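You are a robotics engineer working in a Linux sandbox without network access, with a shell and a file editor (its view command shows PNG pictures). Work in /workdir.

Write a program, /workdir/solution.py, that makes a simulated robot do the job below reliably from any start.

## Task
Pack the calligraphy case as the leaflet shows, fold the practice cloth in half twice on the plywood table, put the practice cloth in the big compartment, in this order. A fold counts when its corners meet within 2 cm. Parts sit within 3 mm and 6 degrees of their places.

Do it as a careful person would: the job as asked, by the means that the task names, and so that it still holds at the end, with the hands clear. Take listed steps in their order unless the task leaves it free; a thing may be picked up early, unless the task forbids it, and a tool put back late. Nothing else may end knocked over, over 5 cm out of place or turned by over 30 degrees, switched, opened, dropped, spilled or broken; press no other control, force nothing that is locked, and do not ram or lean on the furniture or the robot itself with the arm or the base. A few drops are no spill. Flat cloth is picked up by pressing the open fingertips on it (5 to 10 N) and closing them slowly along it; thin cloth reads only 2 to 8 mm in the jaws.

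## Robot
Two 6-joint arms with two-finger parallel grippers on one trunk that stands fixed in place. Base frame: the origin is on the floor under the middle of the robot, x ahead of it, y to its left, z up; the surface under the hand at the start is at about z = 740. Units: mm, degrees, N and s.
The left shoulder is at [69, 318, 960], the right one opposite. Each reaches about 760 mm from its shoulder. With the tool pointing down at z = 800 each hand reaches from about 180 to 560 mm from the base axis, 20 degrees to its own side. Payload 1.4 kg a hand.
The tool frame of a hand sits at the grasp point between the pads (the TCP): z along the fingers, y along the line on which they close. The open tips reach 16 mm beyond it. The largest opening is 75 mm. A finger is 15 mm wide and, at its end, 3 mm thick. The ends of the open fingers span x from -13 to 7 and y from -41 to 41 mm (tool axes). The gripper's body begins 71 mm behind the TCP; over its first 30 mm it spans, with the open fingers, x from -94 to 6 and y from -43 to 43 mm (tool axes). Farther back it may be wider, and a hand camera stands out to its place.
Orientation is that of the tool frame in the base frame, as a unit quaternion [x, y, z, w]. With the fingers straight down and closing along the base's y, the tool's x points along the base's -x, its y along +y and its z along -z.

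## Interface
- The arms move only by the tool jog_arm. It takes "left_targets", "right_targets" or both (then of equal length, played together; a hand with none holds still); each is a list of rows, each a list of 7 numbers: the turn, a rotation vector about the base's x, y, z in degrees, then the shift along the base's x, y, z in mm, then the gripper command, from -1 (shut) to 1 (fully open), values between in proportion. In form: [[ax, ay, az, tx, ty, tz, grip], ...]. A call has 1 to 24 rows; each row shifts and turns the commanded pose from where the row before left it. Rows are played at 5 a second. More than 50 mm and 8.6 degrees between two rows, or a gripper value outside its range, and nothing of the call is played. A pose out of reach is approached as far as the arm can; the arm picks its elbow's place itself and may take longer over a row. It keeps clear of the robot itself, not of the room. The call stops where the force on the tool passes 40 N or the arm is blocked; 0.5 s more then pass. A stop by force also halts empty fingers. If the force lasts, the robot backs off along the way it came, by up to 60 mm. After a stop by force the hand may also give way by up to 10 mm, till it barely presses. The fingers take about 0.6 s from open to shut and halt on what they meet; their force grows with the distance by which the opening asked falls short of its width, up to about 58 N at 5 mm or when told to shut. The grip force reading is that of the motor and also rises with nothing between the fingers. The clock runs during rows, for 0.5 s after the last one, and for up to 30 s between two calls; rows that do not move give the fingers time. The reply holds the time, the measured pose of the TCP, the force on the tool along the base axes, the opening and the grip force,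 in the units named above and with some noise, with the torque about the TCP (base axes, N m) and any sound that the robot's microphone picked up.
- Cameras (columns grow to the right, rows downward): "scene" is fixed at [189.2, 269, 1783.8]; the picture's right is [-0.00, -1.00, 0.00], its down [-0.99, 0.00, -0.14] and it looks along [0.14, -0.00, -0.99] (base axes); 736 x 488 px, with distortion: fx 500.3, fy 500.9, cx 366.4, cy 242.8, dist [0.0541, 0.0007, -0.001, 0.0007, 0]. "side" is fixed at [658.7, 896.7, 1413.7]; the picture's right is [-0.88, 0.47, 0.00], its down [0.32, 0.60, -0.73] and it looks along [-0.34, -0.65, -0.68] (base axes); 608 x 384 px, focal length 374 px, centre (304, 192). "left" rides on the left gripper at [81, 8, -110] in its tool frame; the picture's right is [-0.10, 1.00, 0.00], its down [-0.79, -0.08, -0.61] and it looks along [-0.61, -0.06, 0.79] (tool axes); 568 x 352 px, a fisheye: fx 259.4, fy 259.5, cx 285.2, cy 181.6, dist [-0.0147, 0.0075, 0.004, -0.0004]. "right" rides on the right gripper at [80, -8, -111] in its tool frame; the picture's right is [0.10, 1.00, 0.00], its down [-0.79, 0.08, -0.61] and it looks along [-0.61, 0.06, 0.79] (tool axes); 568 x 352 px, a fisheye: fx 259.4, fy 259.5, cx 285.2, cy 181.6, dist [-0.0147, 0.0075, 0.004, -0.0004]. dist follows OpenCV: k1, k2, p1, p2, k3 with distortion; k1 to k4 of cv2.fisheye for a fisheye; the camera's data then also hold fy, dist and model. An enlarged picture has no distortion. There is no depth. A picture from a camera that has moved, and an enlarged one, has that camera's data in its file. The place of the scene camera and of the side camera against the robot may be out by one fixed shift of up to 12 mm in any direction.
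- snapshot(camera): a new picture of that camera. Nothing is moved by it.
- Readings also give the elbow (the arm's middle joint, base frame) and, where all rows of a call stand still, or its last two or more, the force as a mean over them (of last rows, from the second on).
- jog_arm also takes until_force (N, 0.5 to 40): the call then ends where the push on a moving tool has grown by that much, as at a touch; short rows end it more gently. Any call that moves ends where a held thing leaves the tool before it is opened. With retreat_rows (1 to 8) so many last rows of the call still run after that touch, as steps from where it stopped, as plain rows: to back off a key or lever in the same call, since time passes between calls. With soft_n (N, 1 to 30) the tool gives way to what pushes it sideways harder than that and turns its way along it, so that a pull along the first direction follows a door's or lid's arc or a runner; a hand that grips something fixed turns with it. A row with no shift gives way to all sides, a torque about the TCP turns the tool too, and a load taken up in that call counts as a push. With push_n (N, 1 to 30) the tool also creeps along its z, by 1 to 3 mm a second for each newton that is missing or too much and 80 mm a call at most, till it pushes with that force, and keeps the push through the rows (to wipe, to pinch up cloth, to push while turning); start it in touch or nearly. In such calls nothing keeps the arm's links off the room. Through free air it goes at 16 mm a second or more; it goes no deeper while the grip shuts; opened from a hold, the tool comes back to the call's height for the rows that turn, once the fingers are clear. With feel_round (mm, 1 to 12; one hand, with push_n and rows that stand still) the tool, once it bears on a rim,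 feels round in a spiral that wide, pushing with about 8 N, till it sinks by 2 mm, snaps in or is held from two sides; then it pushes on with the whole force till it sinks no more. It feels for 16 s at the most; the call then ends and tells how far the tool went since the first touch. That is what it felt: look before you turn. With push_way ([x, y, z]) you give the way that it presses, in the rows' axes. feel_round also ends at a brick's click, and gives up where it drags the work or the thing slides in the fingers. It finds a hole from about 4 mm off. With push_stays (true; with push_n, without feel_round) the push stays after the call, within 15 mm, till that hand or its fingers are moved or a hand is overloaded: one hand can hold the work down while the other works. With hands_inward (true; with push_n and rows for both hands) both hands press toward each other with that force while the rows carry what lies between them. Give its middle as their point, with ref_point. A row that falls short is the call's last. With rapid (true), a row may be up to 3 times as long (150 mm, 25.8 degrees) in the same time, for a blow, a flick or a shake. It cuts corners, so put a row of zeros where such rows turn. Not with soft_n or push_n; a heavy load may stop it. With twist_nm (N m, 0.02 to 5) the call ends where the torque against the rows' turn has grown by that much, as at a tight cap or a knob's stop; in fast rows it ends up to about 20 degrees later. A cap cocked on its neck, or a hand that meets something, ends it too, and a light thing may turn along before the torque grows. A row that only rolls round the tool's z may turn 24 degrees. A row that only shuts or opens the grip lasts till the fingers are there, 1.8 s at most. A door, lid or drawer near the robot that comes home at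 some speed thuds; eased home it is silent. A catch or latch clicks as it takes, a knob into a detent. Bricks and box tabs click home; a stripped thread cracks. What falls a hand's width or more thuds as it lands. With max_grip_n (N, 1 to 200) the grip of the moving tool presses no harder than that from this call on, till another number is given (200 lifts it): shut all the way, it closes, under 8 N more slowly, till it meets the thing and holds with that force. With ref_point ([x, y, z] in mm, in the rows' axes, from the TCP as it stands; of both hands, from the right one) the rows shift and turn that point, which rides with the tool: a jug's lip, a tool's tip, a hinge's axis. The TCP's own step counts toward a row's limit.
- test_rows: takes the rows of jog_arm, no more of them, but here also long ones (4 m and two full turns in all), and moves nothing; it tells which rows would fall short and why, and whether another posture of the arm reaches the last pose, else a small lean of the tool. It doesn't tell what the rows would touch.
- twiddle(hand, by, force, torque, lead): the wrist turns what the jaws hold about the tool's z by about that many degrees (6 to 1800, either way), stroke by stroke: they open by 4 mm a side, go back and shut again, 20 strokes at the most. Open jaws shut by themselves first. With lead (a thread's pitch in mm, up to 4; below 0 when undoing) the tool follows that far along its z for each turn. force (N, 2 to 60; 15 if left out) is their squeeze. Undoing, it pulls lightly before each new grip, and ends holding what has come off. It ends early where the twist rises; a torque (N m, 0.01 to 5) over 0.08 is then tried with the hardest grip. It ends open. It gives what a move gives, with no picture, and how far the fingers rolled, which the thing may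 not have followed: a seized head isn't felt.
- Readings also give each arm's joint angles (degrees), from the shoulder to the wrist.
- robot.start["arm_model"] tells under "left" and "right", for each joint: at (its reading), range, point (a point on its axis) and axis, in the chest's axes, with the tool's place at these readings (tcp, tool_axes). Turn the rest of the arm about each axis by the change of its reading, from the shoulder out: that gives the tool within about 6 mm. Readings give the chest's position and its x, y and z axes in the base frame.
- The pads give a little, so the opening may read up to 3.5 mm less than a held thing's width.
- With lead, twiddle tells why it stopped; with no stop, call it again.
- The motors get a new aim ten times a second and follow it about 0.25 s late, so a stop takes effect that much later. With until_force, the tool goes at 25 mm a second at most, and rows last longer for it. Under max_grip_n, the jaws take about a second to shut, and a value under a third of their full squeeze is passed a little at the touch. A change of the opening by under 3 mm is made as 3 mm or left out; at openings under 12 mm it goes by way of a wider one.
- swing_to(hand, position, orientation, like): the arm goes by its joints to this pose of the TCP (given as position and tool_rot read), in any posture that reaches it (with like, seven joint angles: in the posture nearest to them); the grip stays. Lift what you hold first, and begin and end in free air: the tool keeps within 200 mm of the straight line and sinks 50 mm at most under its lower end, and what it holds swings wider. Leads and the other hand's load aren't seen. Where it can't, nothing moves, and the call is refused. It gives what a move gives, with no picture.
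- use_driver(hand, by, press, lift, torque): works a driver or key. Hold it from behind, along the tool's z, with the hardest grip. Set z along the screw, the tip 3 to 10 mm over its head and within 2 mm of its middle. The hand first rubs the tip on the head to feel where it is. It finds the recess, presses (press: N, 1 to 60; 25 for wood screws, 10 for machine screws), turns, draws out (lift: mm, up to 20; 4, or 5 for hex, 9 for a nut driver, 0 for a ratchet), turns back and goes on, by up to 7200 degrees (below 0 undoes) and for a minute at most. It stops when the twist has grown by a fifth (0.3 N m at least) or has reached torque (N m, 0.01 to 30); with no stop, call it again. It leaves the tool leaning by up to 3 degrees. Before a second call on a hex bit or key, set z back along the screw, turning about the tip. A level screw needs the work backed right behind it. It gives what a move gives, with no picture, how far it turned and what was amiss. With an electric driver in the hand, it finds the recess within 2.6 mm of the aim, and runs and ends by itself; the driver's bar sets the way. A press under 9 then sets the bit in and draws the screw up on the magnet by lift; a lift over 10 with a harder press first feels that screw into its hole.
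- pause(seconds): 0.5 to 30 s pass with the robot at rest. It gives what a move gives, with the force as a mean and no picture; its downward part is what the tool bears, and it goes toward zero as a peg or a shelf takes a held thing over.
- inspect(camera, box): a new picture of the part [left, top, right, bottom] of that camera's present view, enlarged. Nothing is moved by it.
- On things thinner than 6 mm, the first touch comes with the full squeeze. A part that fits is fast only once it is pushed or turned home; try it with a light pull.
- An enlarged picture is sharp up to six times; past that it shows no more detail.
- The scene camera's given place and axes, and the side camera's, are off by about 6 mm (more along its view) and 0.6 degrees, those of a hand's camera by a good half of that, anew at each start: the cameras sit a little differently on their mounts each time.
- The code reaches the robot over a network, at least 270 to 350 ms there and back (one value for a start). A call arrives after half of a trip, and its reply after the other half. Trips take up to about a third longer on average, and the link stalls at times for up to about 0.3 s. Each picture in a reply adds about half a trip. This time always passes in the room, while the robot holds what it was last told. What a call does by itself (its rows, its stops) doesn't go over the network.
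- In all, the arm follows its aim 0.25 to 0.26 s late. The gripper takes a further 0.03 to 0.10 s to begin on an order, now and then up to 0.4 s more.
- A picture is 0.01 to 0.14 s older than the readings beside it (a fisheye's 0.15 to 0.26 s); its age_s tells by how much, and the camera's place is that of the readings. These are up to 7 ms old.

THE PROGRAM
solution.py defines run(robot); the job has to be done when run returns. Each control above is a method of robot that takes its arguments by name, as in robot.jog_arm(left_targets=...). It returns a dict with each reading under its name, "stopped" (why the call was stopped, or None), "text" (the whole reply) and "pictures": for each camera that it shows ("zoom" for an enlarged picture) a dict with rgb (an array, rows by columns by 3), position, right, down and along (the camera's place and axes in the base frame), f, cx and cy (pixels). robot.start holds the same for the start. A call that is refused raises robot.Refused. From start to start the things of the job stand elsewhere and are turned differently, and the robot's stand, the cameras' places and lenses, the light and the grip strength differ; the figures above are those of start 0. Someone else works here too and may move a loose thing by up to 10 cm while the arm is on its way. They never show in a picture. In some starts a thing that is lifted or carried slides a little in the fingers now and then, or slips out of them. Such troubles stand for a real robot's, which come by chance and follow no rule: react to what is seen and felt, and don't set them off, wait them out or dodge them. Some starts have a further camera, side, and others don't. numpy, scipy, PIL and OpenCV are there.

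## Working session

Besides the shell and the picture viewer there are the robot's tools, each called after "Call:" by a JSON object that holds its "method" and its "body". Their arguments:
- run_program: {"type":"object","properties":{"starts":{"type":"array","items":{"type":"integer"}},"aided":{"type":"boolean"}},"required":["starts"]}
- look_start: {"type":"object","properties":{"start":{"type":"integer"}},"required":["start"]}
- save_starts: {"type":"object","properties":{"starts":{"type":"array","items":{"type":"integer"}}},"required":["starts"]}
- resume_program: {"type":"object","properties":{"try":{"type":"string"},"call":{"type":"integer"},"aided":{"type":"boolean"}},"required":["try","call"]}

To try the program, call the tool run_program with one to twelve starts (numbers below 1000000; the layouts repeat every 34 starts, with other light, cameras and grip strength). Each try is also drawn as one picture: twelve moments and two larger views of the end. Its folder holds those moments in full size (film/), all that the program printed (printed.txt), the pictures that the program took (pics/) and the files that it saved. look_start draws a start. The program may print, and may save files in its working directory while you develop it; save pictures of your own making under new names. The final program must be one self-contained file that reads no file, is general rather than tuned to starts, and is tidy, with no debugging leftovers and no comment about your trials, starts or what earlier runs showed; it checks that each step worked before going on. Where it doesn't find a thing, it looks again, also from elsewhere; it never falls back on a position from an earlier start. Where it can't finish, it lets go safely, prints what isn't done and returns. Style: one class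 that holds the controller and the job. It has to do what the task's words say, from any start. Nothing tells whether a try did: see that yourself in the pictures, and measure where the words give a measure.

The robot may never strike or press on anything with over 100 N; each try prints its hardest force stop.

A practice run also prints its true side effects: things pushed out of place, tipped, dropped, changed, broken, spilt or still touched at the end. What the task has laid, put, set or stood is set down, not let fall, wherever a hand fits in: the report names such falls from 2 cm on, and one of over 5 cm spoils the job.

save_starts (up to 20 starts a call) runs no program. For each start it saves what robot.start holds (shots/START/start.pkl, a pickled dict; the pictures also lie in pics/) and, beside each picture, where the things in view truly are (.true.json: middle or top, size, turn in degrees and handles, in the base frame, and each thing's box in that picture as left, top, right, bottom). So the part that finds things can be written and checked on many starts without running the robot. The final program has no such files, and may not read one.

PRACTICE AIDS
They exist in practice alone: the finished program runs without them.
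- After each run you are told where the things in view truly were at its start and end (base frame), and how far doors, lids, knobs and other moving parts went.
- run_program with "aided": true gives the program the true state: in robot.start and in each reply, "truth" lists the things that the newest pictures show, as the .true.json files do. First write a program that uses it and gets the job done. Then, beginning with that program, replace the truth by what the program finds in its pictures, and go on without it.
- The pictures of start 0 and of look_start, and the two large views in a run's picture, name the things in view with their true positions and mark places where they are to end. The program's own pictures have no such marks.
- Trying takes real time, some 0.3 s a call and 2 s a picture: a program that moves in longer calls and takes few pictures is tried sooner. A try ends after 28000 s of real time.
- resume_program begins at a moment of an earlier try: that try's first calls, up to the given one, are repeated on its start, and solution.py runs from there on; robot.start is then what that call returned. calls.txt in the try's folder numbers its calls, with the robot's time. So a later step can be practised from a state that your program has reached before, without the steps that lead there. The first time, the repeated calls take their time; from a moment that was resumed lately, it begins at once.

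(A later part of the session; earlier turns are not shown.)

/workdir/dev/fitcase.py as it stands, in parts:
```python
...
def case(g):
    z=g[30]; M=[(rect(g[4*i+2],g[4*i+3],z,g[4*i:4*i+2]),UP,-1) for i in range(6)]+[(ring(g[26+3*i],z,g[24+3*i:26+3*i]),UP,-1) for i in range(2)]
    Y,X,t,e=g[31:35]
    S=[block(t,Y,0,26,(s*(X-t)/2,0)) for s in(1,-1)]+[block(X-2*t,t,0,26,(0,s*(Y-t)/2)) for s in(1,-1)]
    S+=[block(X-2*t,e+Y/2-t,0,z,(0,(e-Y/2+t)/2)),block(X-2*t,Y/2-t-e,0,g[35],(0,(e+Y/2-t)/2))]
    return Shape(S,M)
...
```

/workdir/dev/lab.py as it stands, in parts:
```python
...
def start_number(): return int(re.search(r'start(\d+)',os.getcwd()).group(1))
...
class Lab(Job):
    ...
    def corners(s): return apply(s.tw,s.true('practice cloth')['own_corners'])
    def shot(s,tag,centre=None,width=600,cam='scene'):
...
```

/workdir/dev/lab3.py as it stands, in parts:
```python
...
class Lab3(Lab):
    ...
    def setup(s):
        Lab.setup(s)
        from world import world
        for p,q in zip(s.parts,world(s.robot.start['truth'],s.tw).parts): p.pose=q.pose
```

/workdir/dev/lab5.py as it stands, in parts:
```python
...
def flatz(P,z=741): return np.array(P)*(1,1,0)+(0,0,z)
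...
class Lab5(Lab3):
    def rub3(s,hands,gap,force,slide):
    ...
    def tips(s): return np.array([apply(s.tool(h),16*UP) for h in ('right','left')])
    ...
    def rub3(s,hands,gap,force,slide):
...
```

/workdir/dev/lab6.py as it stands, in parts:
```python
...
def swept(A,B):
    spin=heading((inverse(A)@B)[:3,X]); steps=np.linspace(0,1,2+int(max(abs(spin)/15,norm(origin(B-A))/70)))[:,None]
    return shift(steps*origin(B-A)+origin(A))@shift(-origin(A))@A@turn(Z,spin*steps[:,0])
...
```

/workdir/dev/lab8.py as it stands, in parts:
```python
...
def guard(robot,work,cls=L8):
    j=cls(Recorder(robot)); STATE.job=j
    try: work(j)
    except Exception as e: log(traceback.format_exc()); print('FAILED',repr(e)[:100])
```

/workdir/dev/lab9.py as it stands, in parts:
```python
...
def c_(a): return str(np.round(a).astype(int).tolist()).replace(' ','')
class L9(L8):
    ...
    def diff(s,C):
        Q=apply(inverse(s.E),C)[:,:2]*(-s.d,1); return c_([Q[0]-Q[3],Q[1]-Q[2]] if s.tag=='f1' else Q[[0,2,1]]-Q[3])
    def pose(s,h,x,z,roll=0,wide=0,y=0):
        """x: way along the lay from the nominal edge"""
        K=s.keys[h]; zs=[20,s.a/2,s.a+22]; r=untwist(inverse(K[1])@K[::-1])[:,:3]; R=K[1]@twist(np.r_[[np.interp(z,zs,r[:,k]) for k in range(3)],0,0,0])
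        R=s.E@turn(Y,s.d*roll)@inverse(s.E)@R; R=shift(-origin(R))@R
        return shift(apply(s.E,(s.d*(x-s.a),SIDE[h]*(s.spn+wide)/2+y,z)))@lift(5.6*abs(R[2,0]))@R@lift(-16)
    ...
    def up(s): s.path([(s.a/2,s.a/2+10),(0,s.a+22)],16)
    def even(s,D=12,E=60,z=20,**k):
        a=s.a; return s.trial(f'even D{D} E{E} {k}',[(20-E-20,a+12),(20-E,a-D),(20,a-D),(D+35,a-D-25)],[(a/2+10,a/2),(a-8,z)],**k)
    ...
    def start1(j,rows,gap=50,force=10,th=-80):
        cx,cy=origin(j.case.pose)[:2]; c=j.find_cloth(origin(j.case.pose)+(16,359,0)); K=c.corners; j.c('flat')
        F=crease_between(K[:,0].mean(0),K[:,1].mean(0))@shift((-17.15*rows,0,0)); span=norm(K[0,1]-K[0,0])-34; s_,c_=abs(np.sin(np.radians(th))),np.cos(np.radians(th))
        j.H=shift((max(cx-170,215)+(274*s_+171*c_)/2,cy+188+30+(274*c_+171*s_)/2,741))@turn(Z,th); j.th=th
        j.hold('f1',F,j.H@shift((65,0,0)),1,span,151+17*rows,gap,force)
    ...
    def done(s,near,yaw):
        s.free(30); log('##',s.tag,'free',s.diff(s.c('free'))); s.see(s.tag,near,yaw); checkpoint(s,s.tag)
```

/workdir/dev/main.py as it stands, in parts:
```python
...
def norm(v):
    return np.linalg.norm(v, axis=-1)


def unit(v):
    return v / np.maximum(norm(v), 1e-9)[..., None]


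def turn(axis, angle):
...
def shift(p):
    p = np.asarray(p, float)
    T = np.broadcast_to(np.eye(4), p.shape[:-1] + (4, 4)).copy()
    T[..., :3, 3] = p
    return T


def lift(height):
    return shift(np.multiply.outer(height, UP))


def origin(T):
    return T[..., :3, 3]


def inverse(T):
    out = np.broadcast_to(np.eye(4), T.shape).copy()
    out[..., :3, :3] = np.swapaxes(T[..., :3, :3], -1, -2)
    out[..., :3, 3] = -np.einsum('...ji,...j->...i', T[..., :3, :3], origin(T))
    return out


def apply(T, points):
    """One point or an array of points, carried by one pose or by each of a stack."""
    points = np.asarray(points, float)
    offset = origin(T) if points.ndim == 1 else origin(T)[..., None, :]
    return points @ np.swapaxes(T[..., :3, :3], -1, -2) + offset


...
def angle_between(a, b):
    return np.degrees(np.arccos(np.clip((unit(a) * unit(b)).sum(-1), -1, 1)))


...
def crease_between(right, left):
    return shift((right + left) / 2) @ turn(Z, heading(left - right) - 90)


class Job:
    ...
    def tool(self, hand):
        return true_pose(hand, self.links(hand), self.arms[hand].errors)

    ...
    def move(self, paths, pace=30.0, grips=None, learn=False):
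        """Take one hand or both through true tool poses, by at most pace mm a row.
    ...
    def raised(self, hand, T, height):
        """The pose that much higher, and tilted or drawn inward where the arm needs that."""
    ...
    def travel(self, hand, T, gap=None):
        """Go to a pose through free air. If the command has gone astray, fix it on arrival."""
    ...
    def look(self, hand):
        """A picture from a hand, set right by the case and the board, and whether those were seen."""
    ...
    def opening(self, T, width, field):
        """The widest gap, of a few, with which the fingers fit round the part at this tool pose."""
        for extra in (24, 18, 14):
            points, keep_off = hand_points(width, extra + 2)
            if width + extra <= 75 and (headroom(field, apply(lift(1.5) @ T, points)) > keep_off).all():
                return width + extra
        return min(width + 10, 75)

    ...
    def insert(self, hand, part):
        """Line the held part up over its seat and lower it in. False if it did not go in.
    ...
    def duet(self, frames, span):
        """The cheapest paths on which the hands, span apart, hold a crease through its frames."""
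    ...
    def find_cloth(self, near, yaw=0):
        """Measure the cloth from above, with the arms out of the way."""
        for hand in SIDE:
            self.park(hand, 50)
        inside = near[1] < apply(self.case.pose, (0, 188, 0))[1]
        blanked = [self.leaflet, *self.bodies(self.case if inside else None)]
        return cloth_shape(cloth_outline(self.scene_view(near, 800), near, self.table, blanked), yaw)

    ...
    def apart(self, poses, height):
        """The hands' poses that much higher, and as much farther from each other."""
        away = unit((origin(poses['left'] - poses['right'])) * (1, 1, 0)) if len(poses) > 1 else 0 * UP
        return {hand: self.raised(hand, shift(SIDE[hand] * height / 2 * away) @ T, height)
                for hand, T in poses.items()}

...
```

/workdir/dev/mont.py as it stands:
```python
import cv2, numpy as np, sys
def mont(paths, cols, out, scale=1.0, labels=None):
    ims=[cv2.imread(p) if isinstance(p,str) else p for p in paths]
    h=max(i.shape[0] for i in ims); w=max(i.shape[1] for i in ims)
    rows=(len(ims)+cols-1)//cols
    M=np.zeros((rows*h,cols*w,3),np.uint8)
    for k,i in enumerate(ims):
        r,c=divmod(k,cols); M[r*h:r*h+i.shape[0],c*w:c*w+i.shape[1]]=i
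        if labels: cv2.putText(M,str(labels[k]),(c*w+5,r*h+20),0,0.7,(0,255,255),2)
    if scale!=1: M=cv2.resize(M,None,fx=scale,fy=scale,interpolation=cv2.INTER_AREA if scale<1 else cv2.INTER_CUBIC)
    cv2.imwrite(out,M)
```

View /workdir/view/a.png

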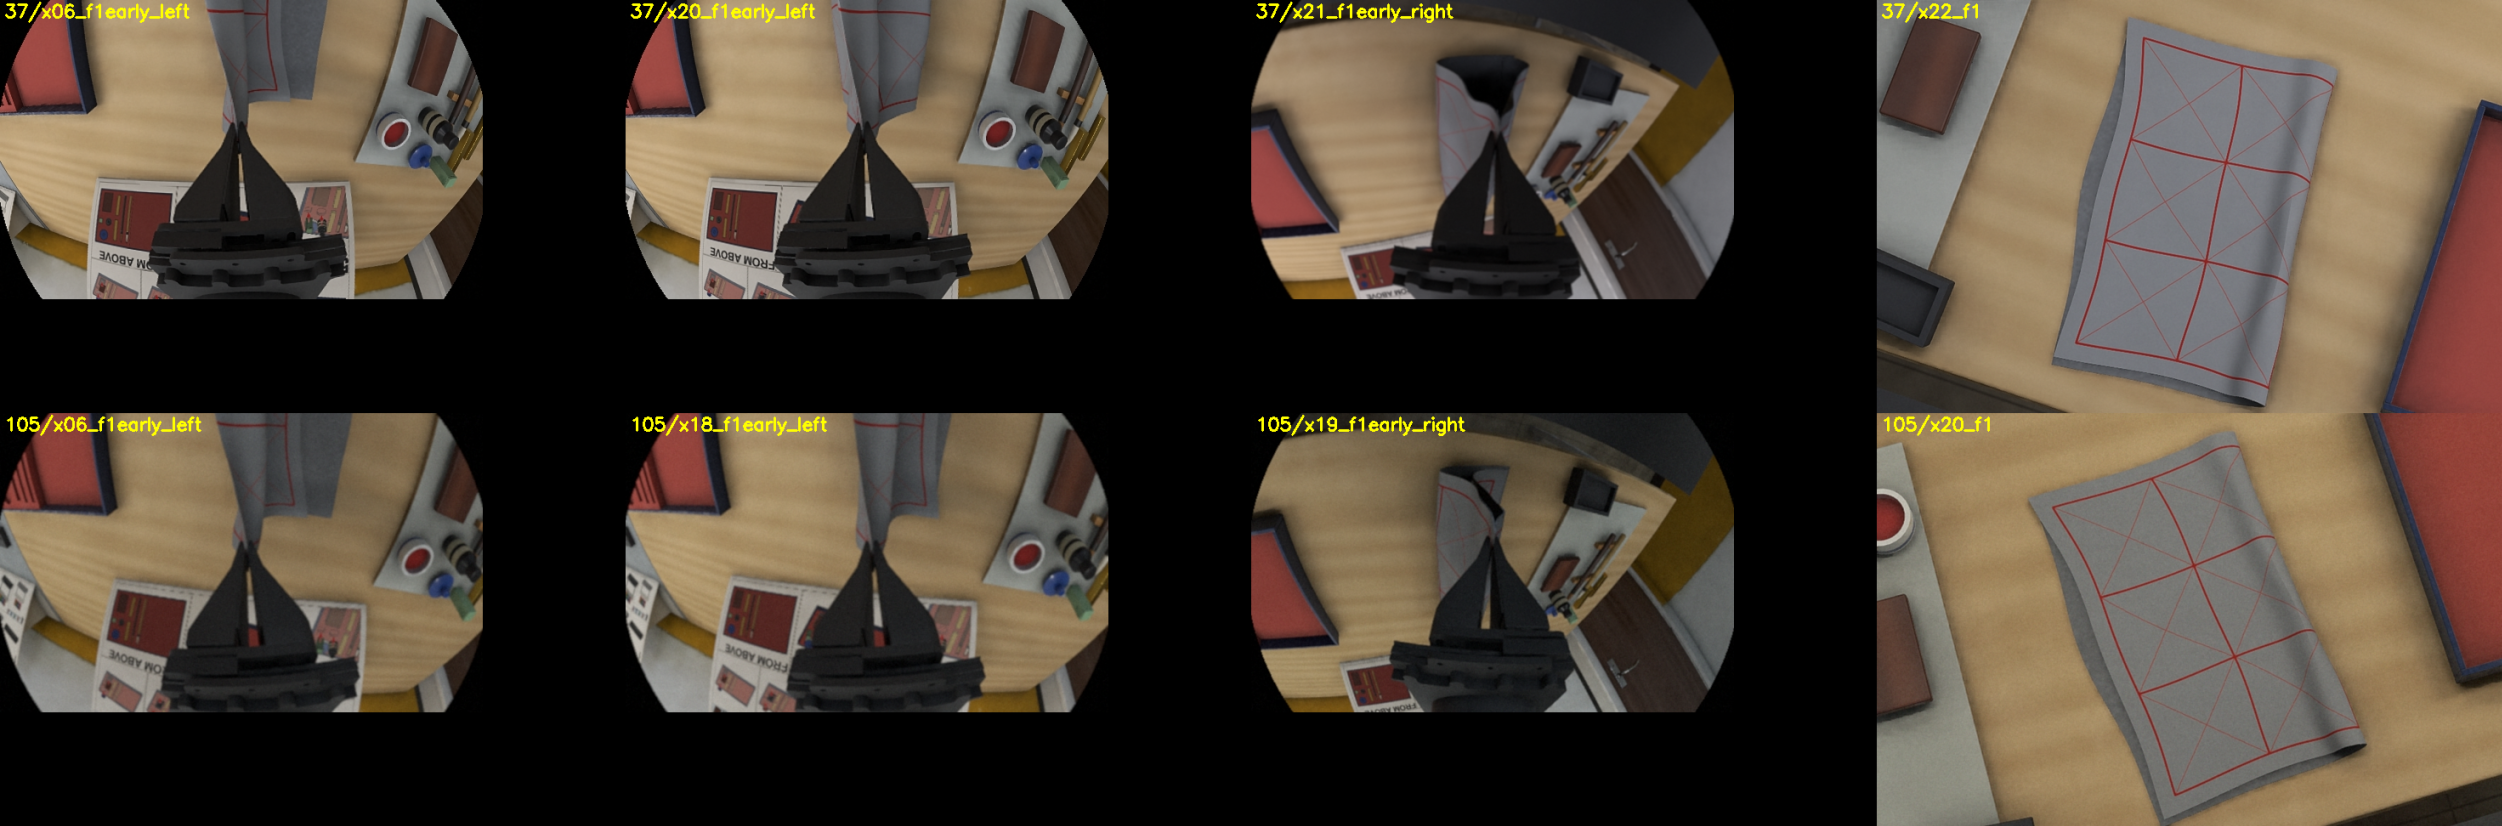

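```bash
cd /workdir; cat > dev/lab10.py <<'E'
from lab9 import *
class L10(L9):
    def keyed(s,E,d,a,rolls): return [E@shift((-d*(a+40),0,a+22))@turn(Y,d*rolls[0]),E@shift((-d*a/2,0,a/2))@turn(Y,d*rolls[1]),E@lift(20)@turn(Y,d*rolls[2])]
    def hold(s,tag,F,E,d,span,a,gap,force,rolls=(0,0,0)):
        K=s.keyed(E,d,a,rolls); fr=[lift(a/2)@F,*swept(lift(a+36)@F,E@shift((-d*(a+40),0,a+22)))[:-1],*K]
        plan=s.duet(np.array([F,lift(25)@F,*fr]),span)
        if not np.isfinite(plan.cost): raise RuntimeError('no plan '+tag)
        P={h:np.array(p) for h,p in plan.paths.items()}; poses={h:P[h][0] for h in P}
        for h,T in s.apart(poses,80).items(): s.travel(h,T,gap); s.look(h)
        s.move({h:[s.raised(h,T,35),lift(18)@T,lift(8)@T] for h,T in poses.items()},10,learn=True); s.move(poses,4); t0=s.tips(); g0=[s.arms[h].gap for h in SIDE]
        if tag=='f2':
            for h in P: s.shot(tag+'open_'+h,cam=h)
        s.rub3(poses,0,force,0); t=s.tips()
        for h in P: s.shot(tag+'shut_'+h,cam=h)
        s.move({h:[lift(2)@s.tool(h),lift(12)@poses[h]] for h in P},8); G=[s.arms[h].gap for h in SIDE]
        log('##',tag,'pinch',(gap,force),'open',g0,'gaps L,R',G,'x R,L before',apply(inverse(F),t0)[:,0].round(1),'after',apply(inverse(F),t)[:,0].round(1),'span',round(span))
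        s.rise(tag,P,E,d,span,a)
    def rise(s,tag,P,E,d,span,a):
        s.move({h:P[h][1:-2] for h in P},18); s.robot.pause(seconds=1); G=s.c(tag+' hang'); t=s.tips(); s.keys={h:P[h][-3:] for h in P}; s.E,s.d,s.a,s.tag,s.spn=E,d,a,tag,span
        log('##',tag,'hang',c_(t[[1,0,0,1] if tag=='f1' else [1]*4,2]-G[:,2]),s.diff(G),'lean',{h[0]:c_([90-angle_between(T[:3,2],E[:3,0]) for T in P[h][-3:]]) for h in P})
    def path(s,pts,pace=10,**k):
        pts=pts if isinstance(pts,dict) else {h:pts for h in SIDE}
        return s.move({h:[s.pose(h,p[0],p[1],y=p[2] if len(p)>2 else 0,**k) for p in pts[h]] for h in SIDE},pace)
    def trial(s,name,pts,end,**k):
        first=(pts['left'] if isinstance(pts,dict) else pts)[0]
        s.path([(first[0],s.a+22)],16,**k); s.robot.pause(seconds=.6)
        s.path(pts,8,**k); s.path(end,10,**k); C=s.c('b'); log('##',name,s.diff(C),'edge',c_(apply(inverse(s.E),C)[:,0]*s.d+s.a))
        for h in SIDE: s.shot(s.tag+'down_'+h,cam=h)
        return C
    def steep(s,X,y=0,z=20,D=10):
        a=s.a; b=a-34; X=X if isinstance(X,dict) else {h:X for h in SIDE}
        return s.trial(f'steep {c_(list(X.values()))} y{y:.0f}',{h:[(-55,a+14),(-25,a-D),(18,a-D),(22,a-D-10),(18+X[h],b,y),(18+X[h]+18,b-12,y),(18+X[h]+40,b-35,y)] for h in SIDE},{h:[(18+X[h]+b/2+8,b/2,y),(18+X[h]+b-12,z,y)] for h in SIDE})
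    def fold_one(j):
        j.start1(1); X={'left':-18.,'right':-30.}; y=0
        for k in range(4):
            Q=apply(inverse(j.E),j.steep(X,y)); m={'left':Q[3]-Q[0],'right':Q[2]-Q[1]}; lat=-(m['left'][1]+m['right'][1])/2
            if max(abs(v[0]) for v in m.values())<5 and abs(lat)<2.5 or k==3: break
            for h in X: X[h]+=.9*m[h][0]
            y-=lat; j.up()
        j.done(origin(j.H),j.th)
    def start2(j,rows,gap,force,inset,rolls):
        cx,cy=origin(j.case.pose)[:2]; c=j.find_cloth(origin(j.H),j.th); K=c.corners; u=unit(K[1].mean(0)-K[0].mean(0)); j.c('half'); C=flatz(j.corners())
        v=unit(C[:2].mean(0)*0+(C[0]+C[3]-C[1]-C[2])); err=(C.mean(0)-K[0].mean(0))@v
        left,right=K[0].mean(0)+err*v+inset*u,K[1].mean(0)-16*u; span=norm(left-right); F=lift(2)@crease_between(right,left)@shift((17.1*rows,0,0)); j.span=span
        log('## centre error',round(err,1),'size',c.size.round())
        j.E2=shift((340,cy+188+140,741)); j.hold('f2',F,j.E2,-1,span,137-gap/2+3+17*rows,gap,force,rolls)
    def carry(s,tag,E,roll=32,gap=58,low=2,out=5,D=6):
        c=s.find_cloth(apply(s.E2,(55,0,0)),0); S=c.frame@shift((-c.size[0]/2,0,0)); span=np.clip(c.size[1]-42,118,140); a=c.size[0]-18; B=s.c('before')
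        F=S@shift((-out,0,low))@turn(Y,-roll)@shift((gap/2,0,0)); F0=shift(flatz(origin(F)))@shift(-origin(S))@S; R=turn(Y,-roll)
        fr=[F,lift(25)@F,lift(a/2+10)@F0@R,*(swept(lift(a+50)@F0,E@shift((a+40,0,a+45)))@R),*s.keyed(E,-1,a,(roll,roll,25))]
        plan=s.duet(np.array(fr),span)
        if not np.isfinite(plan.cost): log('##',tag,'no plan'); return
        P={k:np.array(p) for k,p in plan.paths.items()}; poses={k:P[k][0] for k in P}
        for k,T in s.apart(poses,90).items(): s.travel(k,T,gap); s.look(k)
        s.move({k:[lift(15)@T@lift(-40),T@lift(-25),T@lift(-8)] for k,T in poses.items()},10,learn=True); s.move(poses,4)
        for k in P: s.shot(tag+'open_'+k,cam=k)
        opening(s,0,8); s.move({k:[lift(2)@s.tool(k),P[k][1]] for k in P},8); log('##',tag,'gaps',[s.arms[k].gap for k in SIDE],'size',c.size.round(),'a',round(a))
        s.rise(tag,P,E,-1,span,a); s.even(D=D,E=30); s.done(apply(E,(55,0,0)),0)
E
cat > solution.py <<'E'
import sys; sys.path.insert(0,'/workdir/dev')
from lab10 import *
def work(j):
    j.setup(); v=start_number()//34%8; rows=v%2
    j.fold_one()
    j.start2(rows,[50,50,50,50,44,44,36,36][v],[10,10,15,15,12,12,12,12][v],26,(0,0,0) if rows else (40,35,25))
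    if not rows:
        for k in [dict(D=12),dict(D=0),dict(D=22)]: j.even(**k); j.up()
        j.even(D=6)
    else:
        X=0.
        for k in range(4):
            Q=apply(inverse(j.E),j.steep(X))[:,0]; m=(Q[0]+Q[3]-Q[1]-Q[2])/2
            if abs(m)<4 or k==3: break
            X=max(X+.9*m,-45); j.up()
    j.done(apply(j.E2,(55,0,0)),0)
    j.carry('c1',j.E2)
    j.carry('c2',j.case.pose@shift((-60,95,5)))
def run(robot): guard(robot,work,L10)
E
python -c "import solution"
```

```text
(no output)
```

Call:
{"method": "run_program", "body": {"starts": [3,37,71,105,139,173,207,241], "aided": true}}

```text
start 3: the program ran to its end; ended at 314 s after 162 calls; force stops 0; side effects: none; picture: runs/032_start3/film.png
truly, at the start (base frame, mm): beige writing brush middle [413.0, 528.0, 764.0], turned -90.0 degrees; brass paperweight middle [498.0, 610.0, 749.0], turned -85.0 degrees; brown writing brush middle [413.0, 488.0, 764.0], turned -90.0 degrees; brass paperweight middle [529.0, 567.0, 758.0], turned -81.0 degrees; ink stone middle [238.0, 375.0, 758.0], turned -5.0 degrees; black ink bottle middle [486.0, 443.0, 782.0], turned -90.0 degrees; stone seal middle [558.0, 520.0, 777.0], turned 13.0 degrees; seal paste pot middle [512.0, 383.0, 760.0], turned 121.0 degrees; ink stone cover middle [408.0, 405.0, 757.0], turned -90.0 degrees; paste pot cover middle [548.0, 467.0, 763.0], turned -90.0 degrees; practice cloth middle [414.0, 170.0, 741.0], its own corners [[240.0, 314.0, 741.0], [237.0, 40.0, 741.0], [580.0, 32.0, 741.0], [583.0, 305.0, 741.0]], 100% lying open; plywood table top [598.0, 155.0, 740.0], turned 90.0 degrees; big compartment top [398.0, -95.0, 744.0], turned -90.0 degrees; calligraphy case middle [398.0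, -190.0, 753.0], turned -90.0 degrees; calligraphy parts board middle [413.0, 475.0, 750.0], turned -90.0 degrees
truly, at the end (base frame, mm): beige writing brush middle [413.0, 528.0, 764.0], turned -90.0 degrees; brass paperweight middle [498.0, 610.0, 749.0], turned -85.0 degrees; brown writing brush middle [413.0, 488.0, 764.0], turned -90.0 degrees; brass paperweight middle [529.0, 567.0, 758.0], turned -81.0 degrees; ink stone middle [238.0, 375.0, 758.0], turned -5.0 degrees; black ink bottle middle [486.0, 443.0, 782.0], turned -90.0 degrees; stone seal middle [558.0, 520.0, 777.0], turned 13.0 degrees; seal paste pot middle [512.0, 383.0, 760.0], turned 121.0 degrees; ink stone cover middle [408.0, 405.0, 757.0], turned -90.0 degrees; paste pot cover middle [548.0, 467.0, 763.0], turned -90.0 degrees; practice cloth middle [422.0, 105.0, 748.0], its own corners [[474.0, 227.0, 742.0], [462.0, 219.0, 741.0], [424.0, 36.0, 741.0], [544.0, 46.0, 741.0]], 38% lying open; plywood table top [598.0, 155.0, 740.0], turned 90.0 degrees; big compartment top [398.0, -95.0, 744.0], turned -90.0 degrees; letter rail middle [371.0, -602.0, 759.0], turned -90.0 degrees; blue letter tile middle [438.0, -539.0, 780.0], turned -90.0 degrees; orange letter tile middle [438.0, -581.0, 780.0], turned -90.0 degrees

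start 37: the program ran to its end; ended at 353 s after 165 calls; force stops 0; side effects: none; picture: runs/032_start37/film.png
truly, at the start (base frame, mm): beige writing brush middle [413.0, 528.0, 764.0], turned -90.0 degrees; brass paperweight middle [498.0, 610.0, 749.0], turned -85.0 degrees; brown writing brush middle [413.0, 488.0, 764.0], turned -90.0 degrees; brass paperweight middle [529.0, 567.0, 758.0], turned -81.0 degrees; ink stone middle [238.0, 375.0, 758.0], turned -5.0 degrees; black ink bottle middle [486.0, 443.0, 782.0], turned -90.0 degrees; stone seal middle [558.0, 520.0, 777.0], turned 13.0 degrees; seal paste pot middle [512.0, 383.0, 760.0], turned 121.0 degrees; ink stone cover middle [408.0, 405.0, 757.0], turned -90.0 degrees; paste pot cover middle [548.0, 467.0, 763.0], turned -90.0 degrees; practice cloth middle [414.0, 170.0, 741.0], its own corners [[240.0, 314.0, 741.0], [237.0, 40.0, 741.0], [580.0, 32.0, 741.0], [583.0, 305.0, 741.0]], 100% lying open; plywood table top [598.0, 155.0, 740.0], turned 90.0 degrees; big compartment top [398.0, -95.0, 744.0], turned -90.0 degrees; calligraphy parts board middle [413.0, 475.0, 750.0], turned -90.0 degrees; calligraphy case middle [398.0, -190.0, 753.0], turned -90.0 degrees
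truly, at the end (base frame, mm): beige writing brush middle [413.0, 528.0, 764.0], turned -90.0 degrees; brass paperweight middle [498.0, 610.0, 749.0], turned -85.0 degrees; brown writing brush middle [413.0, 488.0, 764.0], turned -90.0 degrees; brass paperweight middle [529.0, 567.0, 758.0], turned -81.0 degrees; ink stone middle [238.0, 375.0, 758.0], turned -5.0 degrees; black ink bottle middle [486.0, 443.0, 782.0], turned -90.0 degrees; stone seal middle [558.0, 520.0, 777.0], turned 13.0 degrees; seal paste pot middle [512.0, 383.0, 760.0], turned 121.0 degrees; ink stone cover middle [408.0, 405.0, 757.0], turned -90.0 degrees; paste pot cover middle [548.0, 467.0, 763.0], turned -90.0 degrees; practice cloth middle [318.0, 104.0, 748.0], its own corners [[329.0, 241.0, 741.0], [362.0, 232.0, 741.0], [350.0, 36.0, 741.0], [419.0, 47.0, 767.0]], 38% lying open; plywood table top [598.0, 155.0, 740.0], turned 90.0 degrees; big compartment top [398.0, -95.0, 744.0], turned -90.0 degrees; letter rail middle [371.0, -602.0, 759.0], turned -90.0 degrees; blue letter tile middle [438.0, -539.0, 780.0], turned -90.0 degrees; orange letter tile middle [438.0, -581.0, 780.0], turned -90.0 degrees

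start 71: the program ran to its end; ended at 330 s after 160 calls; force stops 0; side effects: none; picture: runs/032_start71/film.png
truly, at the start (base frame, mm): beige writing brush middle [413.0, 528.0, 764.0], turned -90.0 degrees; brass paperweight middle [498.0, 610.0, 749.0], turned -85.0 degrees; brown writing brush middle [413.0, 488.0, 764.0], turned -90.0 degrees; brass paperweight middle [529.0, 567.0, 758.0], turned -81.0 degrees; ink stone middle [238.0, 375.0, 758.0], turned -5.0 degrees; black ink bottle middle [486.0, 443.0, 782.0], turned -90.0 degrees; stone seal middle [558.0, 520.0, 777.0], turned 13.0 degrees; seal paste pot middle [512.0, 383.0, 760.0], turned 121.0 degrees; ink stone cover middle [408.0, 405.0, 757.0], turned -90.0 degrees; paste pot cover middle [548.0, 467.0, 763.0], turned -90.0 degrees; practice cloth middle [414.0, 169.0, 741.0], its own corners [[240.0, 314.0, 741.0], [237.0, 40.0, 741.0], [580.0, 32.0, 741.0], [583.0, 305.0, 741.0]], 100% lying open; plywood table top [598.0, 155.0, 740.0], turned 90.0 degrees; big compartment top [398.0, -95.0, 744.0], turned -90.0 degrees; calligraphy parts board middle [413.0, 475.0, 750.0], turned -90.0 degrees; calligraphy case middle [398.0, -190.0, 753.0], turned -90.0 degrees
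truly, at the end (base frame, mm): beige writing brush middle [413.0, 528.0, 764.0], turned -90.0 degrees; brass paperweight middle [498.0, 610.0, 749.0], turned -85.0 degrees; brown writing brush middle [413.0, 488.0, 764.0], turned -90.0 degrees; brass paperweight middle [529.0, 567.0, 758.0], turned -81.0 degrees; ink stone middle [238.0, 375.0, 758.0], turned -5.0 degrees; black ink bottle middle [486.0, 443.0, 782.0], turned -90.0 degrees; stone seal middle [558.0, 520.0, 777.0], turned 13.0 degrees; seal paste pot middle [512.0, 383.0, 760.0], turned 121.0 degrees; ink stone cover middle [408.0, 405.0, 757.0], turned -90.0 degrees; paste pot cover middle [548.0, 467.0, 763.0], turned -90.0 degrees; practice cloth middle [418.0, 98.0, 752.0], its own corners [[467.0, 197.0, 743.0], [467.0, 215.0, 741.0], [410.0, 72.0, 741.0], [524.0, 12.0, 741.0]], 33% lying open; plywood table top [598.0, 155.0, 740.0], turned 90.0 degrees; big compartment top [398.0, -95.0, 744.0], turned -90.0 degrees; letter rail middle [371.0, -602.0, 759.0], turned -90.0 degrees; blue letter tile middle [438.0, -539.0, 780.0], turned -90.0 degrees; orange letter tile middle [438.0, -581.0, 780.0], turned -90.0 degrees

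start 105: the program ran to its end; ended at 341 s after 163 calls; force stops 0; side effects: none; picture: runs/032_start105/film.png
truly, at the start (base frame, mm): beige writing brush middle [413.0, 528.0, 764.0], turned -90.0 degrees; brass paperweight middle [498.0, 610.0, 749.0], turned -85.0 degrees; brown writing brush middle [413.0, 488.0, 764.0], turned -90.0 degrees; brass paperweight middle [529.0, 567.0, 758.0], turned -81.0 degrees; ink stone middle [238.0, 375.0, 758.0], turned -5.0 degrees; black ink bottle middle [486.0, 443.0, 782.0], turned -90.0 degrees; stone seal middle [558.0, 520.0, 777.0], turned 13.0 degrees; seal paste pot middle [512.0, 383.0, 760.0], turned 121.0 degrees; ink stone cover middle [408.0, 405.0, 757.0], turned -90.0 degrees; paste pot cover middle [548.0, 467.0, 763.0], turned -90.0 degrees; practice cloth middle [414.0, 169.0, 741.0], its own corners [[240.0, 314.0, 741.0], [237.0, 40.0, 741.0], [580.0, 32.0, 741.0], [583.0, 305.0, 741.0]], 100% lying open; plywood table top [598.0, 155.0, 740.0], turned 90.0 degrees; big compartment top [398.0, -95.0, 744.0], turned -90.0 degrees; calligraphy parts board middle [413.0, 475.0, 750.0], turned -90.0 degrees; calligraphy case middle [398.0, -190.0, 753.0], turned -90.0 degrees
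truly, at the end (base frame, mm): beige writing brush middle [413.0, 528.0, 764.0], turned -90.0 degrees; brass paperweight middle [498.0, 610.0, 749.0], turned -85.0 degrees; brown writing brush middle [413.0, 488.0, 764.0], turned -90.0 degrees; brass paperweight middle [529.0, 567.0, 758.0], turned -81.0 degrees; ink stone middle [238.0, 375.0, 758.0], turned -5.0 degrees; black ink bottle middle [486.0, 443.0, 782.0], turned -90.0 degrees; stone seal middle [558.0, 520.0, 777.0], turned 13.0 degrees; seal paste pot middle [512.0, 383.0, 760.0], turned 121.0 degrees; ink stone cover middle [408.0, 405.0, 757.0], turned -90.0 degrees; paste pot cover middle [548.0, 467.0, 763.0], turned -90.0 degrees; practice cloth middle [355.0, 106.0, 747.0], its own corners [[362.0, 245.0, 742.0], [390.0, 238.0, 741.0], [426.0, 2.0, 741.0], [472.0, 46.0, 750.0]], 40% lying open; plywood table top [598.0, 155.0, 740.0], turned 90.0 degrees; big compartment top [398.0, -95.0, 744.0], turned -90.0 degrees; letter rail middle [371.0, -602.0, 759.0], turned -90.0 degrees; blue letter tile middle [438.0, -539.0, 780.0], turned -90.0 degrees; orange letter tile middle [438.0, -581.0, 780.0], turned -90.0 degrees

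start 139: the program ran to its end; ended at 485 s after 230 calls; force stops 1, the hardest at 40 N; side effects: none; picture: runs/032_start139/film.png
truly, at the start (base frame, mm): beige writing brush middle [413.0, 528.0, 764.0], turned -90.0 degrees; brass paperweight middle [498.0, 610.0, 749.0], turned -85.0 degrees; brown writing brush middle [413.0, 488.0, 764.0], turned -90.0 degrees; brass paperweight middle [529.0, 567.0, 758.0], turned -81.0 degrees; ink stone middle [238.0, 375.0, 758.0], turned -5.0 degrees; black ink bottle middle [486.0, 443.0, 782.0], turned -90.0 degrees; stone seal middle [558.0, 520.0, 777.0], turned 13.0 degrees; seal paste pot middle [512.0, 383.0, 760.0], turned 121.0 degrees; ink stone cover middle [408.0, 405.0, 757.0], turned -90.0 degrees; paste pot cover middle [548.0, 467.0, 763.0], turned -90.0 degrees; practice cloth middle [414.0, 169.0, 741.0], its own corners [[240.0, 314.0, 741.0], [237.0, 40.0, 741.0], [580.0, 32.0, 741.0], [583.0, 305.0, 741.0]], 100% lying open; plywood table top [598.0, 155.0, 740.0], turned 90.0 degrees; big compartment top [398.0, -95.0, 744.0], turned -90.0 degrees; calligraphy parts board middle [413.0, 475.0, 750.0], turned -90.0 degrees; calligraphy case middle [398.0, -190.0, 753.0], turned -90.0 degrees
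truly, at the end (base frame, mm): beige writing brush middle [413.0, 528.0, 764.0], turned -90.0 degrees; brass paperweight middle [498.0, 610.0, 749.0], turned -85.0 degrees; brown writing brush middle [413.0, 488.0, 764.0], turned -90.0 degrees; brass paperweight middle [529.0, 567.0, 758.0], turned -81.0 degrees; ink stone middle [238.0, 375.0, 758.0], turned -5.0 degrees; black ink bottle middle [486.0, 443.0, 782.0], turned -90.0 degrees; stone seal middle [558.0, 520.0, 777.0], turned 13.0 degrees; seal paste pot middle [512.0, 383.0, 760.0], turned 121.0 degrees; ink stone cover middle [408.0, 405.0, 757.0], turned -90.0 degrees; paste pot cover middle [548.0, 467.0, 763.0], turned -90.0 degrees; practice cloth middle [420.0, -119.0, 758.0], its own corners [[458.0, -8.0, 746.0], [449.0, -12.0, 745.0], [412.0, -139.0, 745.0], [494.0, -127.0, 745.0]], 31% lying open; plywood table top [598.0, 155.0, 740.0], turned 90.0 degrees; big compartment top [398.0, -95.0, 744.0], turned -90.0 degrees; letter rail middle [371.0, -602.0, 759.0], turned -90.0 degrees; blue letter tile middle [438.0, -539.0, 780.0], turned -90.0 degrees; orange letter tile middle [438.0, -581.0, 780.0], turned -90.0 degrees

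start 173: the program ran to its end; ended at 337 s after 166 calls; force stops 0; side effects: none; picture: runs/032_start173/film.png
truly, at the start (base frame, mm): beige writing brush middle [413.0, 528.0, 764.0], turned -90.0 degrees; brass paperweight middle [498.0, 610.0, 749.0], turned -85.0 degrees; brown writing brush middle [413.0, 488.0, 764.0], turned -90.0 degrees; brass paperweight middle [529.0, 567.0, 758.0], turned -81.0 degrees; ink stone middle [238.0, 375.0, 758.0], turned -5.0 degrees; black ink bottle middle [486.0, 443.0, 782.0], turned -90.0 degrees; stone seal middle [558.0, 520.0, 777.0], turned 13.0 degrees; seal paste pot middle [512.0, 383.0, 760.0], turned 121.0 degrees; ink stone cover middle [408.0, 405.0, 757.0], turned -90.0 degrees; paste pot cover middle [548.0, 467.0, 763.0], turned -90.0 degrees; practice cloth middle [414.0, 169.0, 741.0], its own corners [[240.0, 314.0, 741.0], [237.0, 40.0, 741.0], [580.0, 32.0, 741.0], [583.0, 305.0, 741.0]], 100% lying open; plywood table top [598.0, 155.0, 740.0], turned 90.0 degrees; big compartment top [398.0, -95.0, 744.0], turned -90.0 degrees; calligraphy case middle [398.0, -190.0, 753.0], turned -90.0 degrees; calligraphy parts board middle [413.0, 475.0, 750.0], turned -90.0 degrees
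truly, at the end (base frame, mm): beige writing brush middle [413.0, 528.0, 764.0], turned -90.0 degrees; brass paperweight middle [498.0, 610.0, 749.0], turned -85.0 degrees; brown writing brush middle [413.0, 488.0, 764.0], turned -90.0 degrees; brass paperweight middle [529.0, 567.0, 758.0], turned -81.0 degrees; ink stone middle [238.0, 375.0, 758.0], turned -5.0 degrees; black ink bottle middle [486.0, 443.0, 782.0], turned -90.0 degrees; stone seal middle [558.0, 520.0, 777.0], turned 13.0 degrees; seal paste pot middle [512.0, 383.0, 760.0], turned 121.0 degrees; ink stone cover middle [408.0, 405.0, 757.0], turned -90.0 degrees; paste pot cover middle [548.0, 467.0, 763.0], turned -90.0 degrees; practice cloth middle [366.0, 105.0, 748.0], its own corners [[381.0, 244.0, 741.0], [404.0, 234.0, 742.0], [432.0, 16.0, 741.0], [473.0, 22.0, 743.0]], 37% lying open; plywood table top [598.0, 155.0, 740.0], turned 90.0 degrees; big compartment top [398.0, -95.0, 744.0], turned -90.0 degrees; letter rail middle [371.0, -602.0, 759.0], turned -90.0 degrees; blue letter tile middle [438.0, -539.0, 780.0], turned -90.0 degrees; orange letter tile middle [438.0, -581.0, 780.0], turned -90.0 degrees

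start 207: the program ran to its end; ended at 281 s after 143 calls; force stops 0; side effects: none; picture: runs/032_start207/film.png
truly, at the start (base frame, mm): beige writing brush middle [413.0, 528.0, 764.0], turned -90.0 degrees; brass paperweight middle [498.0, 610.0, 749.0], turned -85.0 degrees; brown writing brush middle [413.0, 488.0, 764.0], turned -90.0 degrees; brass paperweight middle [529.0, 567.0, 758.0], turned -81.0 degrees; ink stone middle [238.0, 375.0, 758.0], turned -5.0 degrees; black ink bottle middle [486.0, 443.0, 782.0], turned -90.0 degrees; stone seal middle [558.0, 520.0, 777.0], turned 13.0 degrees; seal paste pot middle [512.0, 383.0, 760.0], turned 121.0 degrees; ink stone cover middle [408.0, 405.0, 757.0], turned -90.0 degrees; paste pot cover middle [548.0, 467.0, 763.0], turned -90.0 degrees; practice cloth middle [414.0, 169.0, 741.0], its own corners [[240.0, 314.0, 741.0], [237.0, 40.0, 741.0], [580.0, 32.0, 741.0], [583.0, 305.0, 741.0]], 100% lying open; plywood table top [598.0, 155.0, 740.0], turned 90.0 degrees; big compartment top [398.0, -95.0, 744.0], turned -90.0 degrees; calligraphy parts board middle [413.0, 475.0, 750.0], turned -90.0 degrees; calligraphy case middle [398.0, -190.0, 753.0], turned -90.0 degrees
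truly, at the end (base frame, mm): beige writing brush middle [413.0, 528.0, 764.0], turned -90.0 degrees; brass paperweight middle [498.0, 610.0, 749.0], turned -85.0 degrees; brown writing brush middle [413.0, 488.0, 764.0], turned -90.0 degrees; brass paperweight middle [529.0, 567.0, 758.0], turned -81.0 degrees; ink stone middle [238.0, 375.0, 758.0], turned -5.0 degrees; black ink bottle middle [486.0, 443.0, 782.0], turned -90.0 degrees; stone seal middle [558.0, 520.0, 777.0], turned 13.0 degrees; seal paste pot middle [512.0, 383.0, 760.0], turned 121.0 degrees; ink stone cover middle [408.0, 405.0, 757.0], turned -90.0 degrees; paste pot cover middle [548.0, 467.0, 763.0], turned -90.0 degrees; practice cloth middle [371.0, 168.0, 742.0], its own corners [[494.0, 272.0, 742.0], [229.0, 223.0, 743.0], [229.0, 226.0, 741.0], [492.0, 268.0, 741.0]], 52% lying open; plywood table top [598.0, 155.0, 740.0], turned 90.0 degrees; big compartment top [398.0, -95.0, 744.0], turned -90.0 degrees; letter rail middle [371.0, -602.0, 759.0], turned -90.0 degrees; blue letter tile middle [438.0, -539.0, 780.0], turned -90.0 degrees; orange letter tile middle [438.0, -581.0, 780.0], turned -90.0 degrees

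start 241: the program ran to its end; ended at 100 s after 56 calls; force stops 0; side effects: cal cloth is still touched; picture: runs/032_start241/film.png
truly, at the start (base frame, mm): beige writing brush middle [413.0, 528.0, 764.0], turned -90.0 degrees; brass paperweight middle [498.0, 610.0, 749.0], turned -85.0 degrees; brown writing brush middle [413.0, 488.0, 764.0], turned -90.0 degrees; brass paperweight middle [529.0, 567.0, 758.0], turned -81.0 degrees; ink stone middle [238.0, 375.0, 758.0], turned -5.0 degrees; black ink bottle middle [486.0, 443.0, 782.0], turned -90.0 degrees; stone seal middle [558.0, 520.0, 777.0], turned 13.0 degrees; seal paste pot middle [512.0, 383.0, 760.0], turned 121.0 degrees; ink stone cover middle [408.0, 405.0, 757.0], turned -90.0 degrees; paste pot cover middle [548.0, 467.0, 763.0], turned -90.0 degrees; practice cloth middle [414.0, 169.0, 741.0], its own corners [[240.0, 314.0, 741.0], [237.0, 40.0, 741.0], [580.0, 32.0, 741.0], [583.0, 305.0, 741.0]], 100% lying open; plywood table top [598.0, 155.0, 740.0], turned 90.0 degrees; big compartment top [398.0, -95.0, 744.0], turned -90.0 degrees; calligraphy parts board middle [413.0, 475.0, 750.0], turned -90.0 degrees; calligraphy case middle [398.0, -190.0, 753.0], turned -90.0 degrees
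truly, at the end (base frame, mm): beige writing brush middle [413.0, 528.0, 764.0], turned -90.0 degrees; brass paperweight middle [498.0, 610.0, 749.0], turned -85.0 degrees; brown writing brush middle [413.0, 488.0, 764.0], turned -90.0 degrees; brass paperweight middle [529.0, 567.0, 758.0], turned -81.0 degrees; ink stone middle [238.0, 375.0, 758.0], turned -5.0 degrees; black ink bottle middle [486.0, 443.0, 782.0], turned -90.0 degrees; stone seal middle [558.0, 520.0, 777.0], turned 13.0 degrees; seal paste pot middle [512.0, 383.0, 760.0], turned 121.0 degrees; ink stone cover middle [408.0, 405.0, 757.0], turned -90.0 degrees; paste pot cover middle [548.0, 467.0, 763.0], turned -90.0 degrees; practice cloth middle [350.0, 275.0, 854.0], its own corners [[489.0, 302.0, 788.0], [218.0, 263.0, 797.0], [218.0, 253.0, 756.0], [488.0, 290.0, 762.0]], 14% lying open; plywood table top [598.0, 155.0, 740.0], turned 90.0 degrees; big compartment top [398.0, -95.0, 744.0], turned -90.0 degrees; calligraphy parts board middle [413.0, 475.0, 750.0], turned -90.0 degrees; calligraphy leaflet middle [735.0, 166.0, 873.0], turned -84.0 degrees
FAILED RuntimeError("a pose is out of the right arm's reach")
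```

```bash
cd /workdir; for s in 3 37 71 105 139 173 207; do echo == $s; grep '##' runs/032_start$s/log.txt | cut -c16- | grep -v 'f1 hang\|f1 pinch' | awk '/f2 hang/{print substr($0,1,70); exit} {print substr($0,1,150)}'; done
python - <<'E'
import sys,glob; sys.path.insert(0,'dev')
from mont import mont
import cv2
fs=[]
for s in (3,37,71,105,139,173):
    for t in ('f2open_left','f2shut_left'):
        f=glob.glob(f'runs/032_start{s}/x*{t}.png')[0]; im=cv2.imread(f); g=f'view/t_{s}_{t}.png'; cv2.imwrite(g,cv2.resize(im[20:260,110:460],None,fx=1.5,fy=1.5,interpolation=cv2.INTER_CUBIC)); fs.append(g)
mont(fs,4,'view/a.png',1,[f[7:-4] for f in fs])
E
```

```text
== 3
steep [-18,-30] y0 [[-31,1],[-3,7]] edge [28,-21,-24,-2]
steep [-46,-33] y-4 [[38,-6],[-4,-9]] edge [-37,-23,-28,0]
steep [-12,-37] y4 [[6,7],[6,6]] edge [-6,-26,-20,0]
steep [-6,-32] y-3 [[0,5],[-3,5]] edge [2,-22,-25,2]
f1 free [[0,5],[-3,5]]
centre error -0.1 size [178. 280.]
f2 pinch (50, 10) open [50.3, 50.3] gaps L,R [2.3, 1.8] x R,L before [0.2 4.2] after [-5.6 -0.6] span 124
f2 hang [113,124,135,135] [[-3,114],[-127,-68],[-15,87]] lean {'l': '[
== 37
steep [-18,-30] y0 [[7,3],[-4,2]] edge [-10,-17,-22,-3]
steep [-12,-34] y-3 [[0,8],[-1,7]] edge [-5,-25,-26,-6]
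steep [-12,-35] y-10 [[2,4],[-5,4]] edge [-7,-27,-31,-5]
steep [-10,-39] y-15 [[5,7],[0,6]] edge [-9,-32,-32,-4]
f1 free [[3,9],[-1,7]]
centre error 0.0 size [175. 281.]
f2 pinch (50, 10) open [50.2, 50.2] gaps L,R [2.2, 1.9] x R,L before [-0.5 -0.6] after [-6.  -0.7] span 123
f2 hang [105,142,157,157] [[-7,124],[-96,-55],[-9,108]] lean {'l': '[0
== 71
steep [-18,-30] y0 [[0,7],[-4,6]] edge [-5,-21,-25,-6]
steep [-18,-34] y-7 [[10,8],[-2,5]] edge [-10,-27,-29,0]
steep [-9,-35] y-13 [[0,9],[-6,6]] edge [1,-25,-31,2]
steep [-9,-41] y-21 [[-2,10],[-6,7]] edge [2,-30,-36,1]
f1 free [[-2,10],[-6,7]]
centre error 0.4 size [177. 282.]
f2 pinch (50, 15) open [50.5, 50.5] gaps L,R [2.0, 2.3] x R,L before [ 2.3 -0.6] after [-2.1 -0.5] span 122
f2 hang [110,121,134,134] [[1,64],[-134,-59],[-19,64]] lean {'l': '[34
== 105
steep [-18,-30] y0 [[4,6],[-1,4]] edge [-11,-20,-21,-7]
steep [-14,-31] y-5 [[3,2],[-6,1]] edge [-7,-20,-26,-4]
steep [-12,-36] y-7 [[0,8],[0,8]] edge [-5,-27,-27,-6]
steep [-12,-37] y-15 [[3,5],[-3,2]] edge [-6,-28,-31,-2]
f1 free [[3,5],[-4,2]]
centre error -0.0 size [176. 279.]
f2 pinch (50, 15) open [50.4, 50.4] gaps L,R [2.1, 1.8] x R,L before [-0.5  1.7] after [-3.9  1.2] span 124
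f2 hang [108,139,158,158] [[9,126],[-84,-58],[13,113]] lean {'l': '[0,
== 139
steep [-18,-30] y0 [[-27,-1],[-9,0]] edge [15,-19,-28,-12]
steep [-42,-38] y1 [[-15,-1],[-2,-2]] edge [3,-28,-30,-12]
steep [-56,-40] y3 [[26,0],[0,-3]] edge [-39,-29,-30,-12]
steep [-32,-40] y4 [[-18,1],[0,3]] edge [7,-28,-28,-12]
f1 free [[-18,1],[-2,4]]
centre error 2.1 size [158. 280.]
f2 pinch (44, 12) open [43.3, 44.1] gaps L,R [4.9, 1.9] x R,L before [-0.2  1.3] after [-4.6 -0.4] span 105
f2 hang [119,128,127,124] [[2,-6],[-23,-1],[-19,-17]] lean {'l': '[32,
== 173
steep [-18,-30] y0 [[3,4],[-7,2]] edge [-16,-23,-30,-12]
steep [-15,-37] y-3 [[1,7],[-5,6]] edge [-13,-29,-34,-13]
steep [-14,-41] y-9 [[2,4],[-6,4]] edge [-13,-33,-39,-10]
steep [-12,-47] y-14 [[0,8],[-2,7]] edge [-10,-37,-39,-10]
f1 free [[-1,8],[-3,8]]
centre error 0.4 size [178. 283.]
f2 pinch (44, 12) open [43.5, 44.4] gaps L,R [1.8, 1.8] x R,L before [0.8 1.8] after [-0.7  0.9] span 125
f2 hang [108,141,160,160] [[-13,119],[-108,-76],[-7,107]] lean {'l': '
== 207
steep [-18,-30] y0 [[10,2],[-1,1]] edge [-9,-21,-22,0]
steep [-9,-31] y-1 [[4,3],[-4,0]] edge [-2,-23,-27,1]
f1 free [[4,3],[-4,1]]
centre error 0.6 size [178. 279.]
f2 pinch (36, 12) open [36.3, 36.3] gaps L,R [0.7, 0.4] x R,L before [-0.1  0.5] after [-3.3 -0.7] span 124
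f2 hang [144,143,145,145] [[2,4],[-264,-38],[-264,-41]] lean {'l': '[2
```

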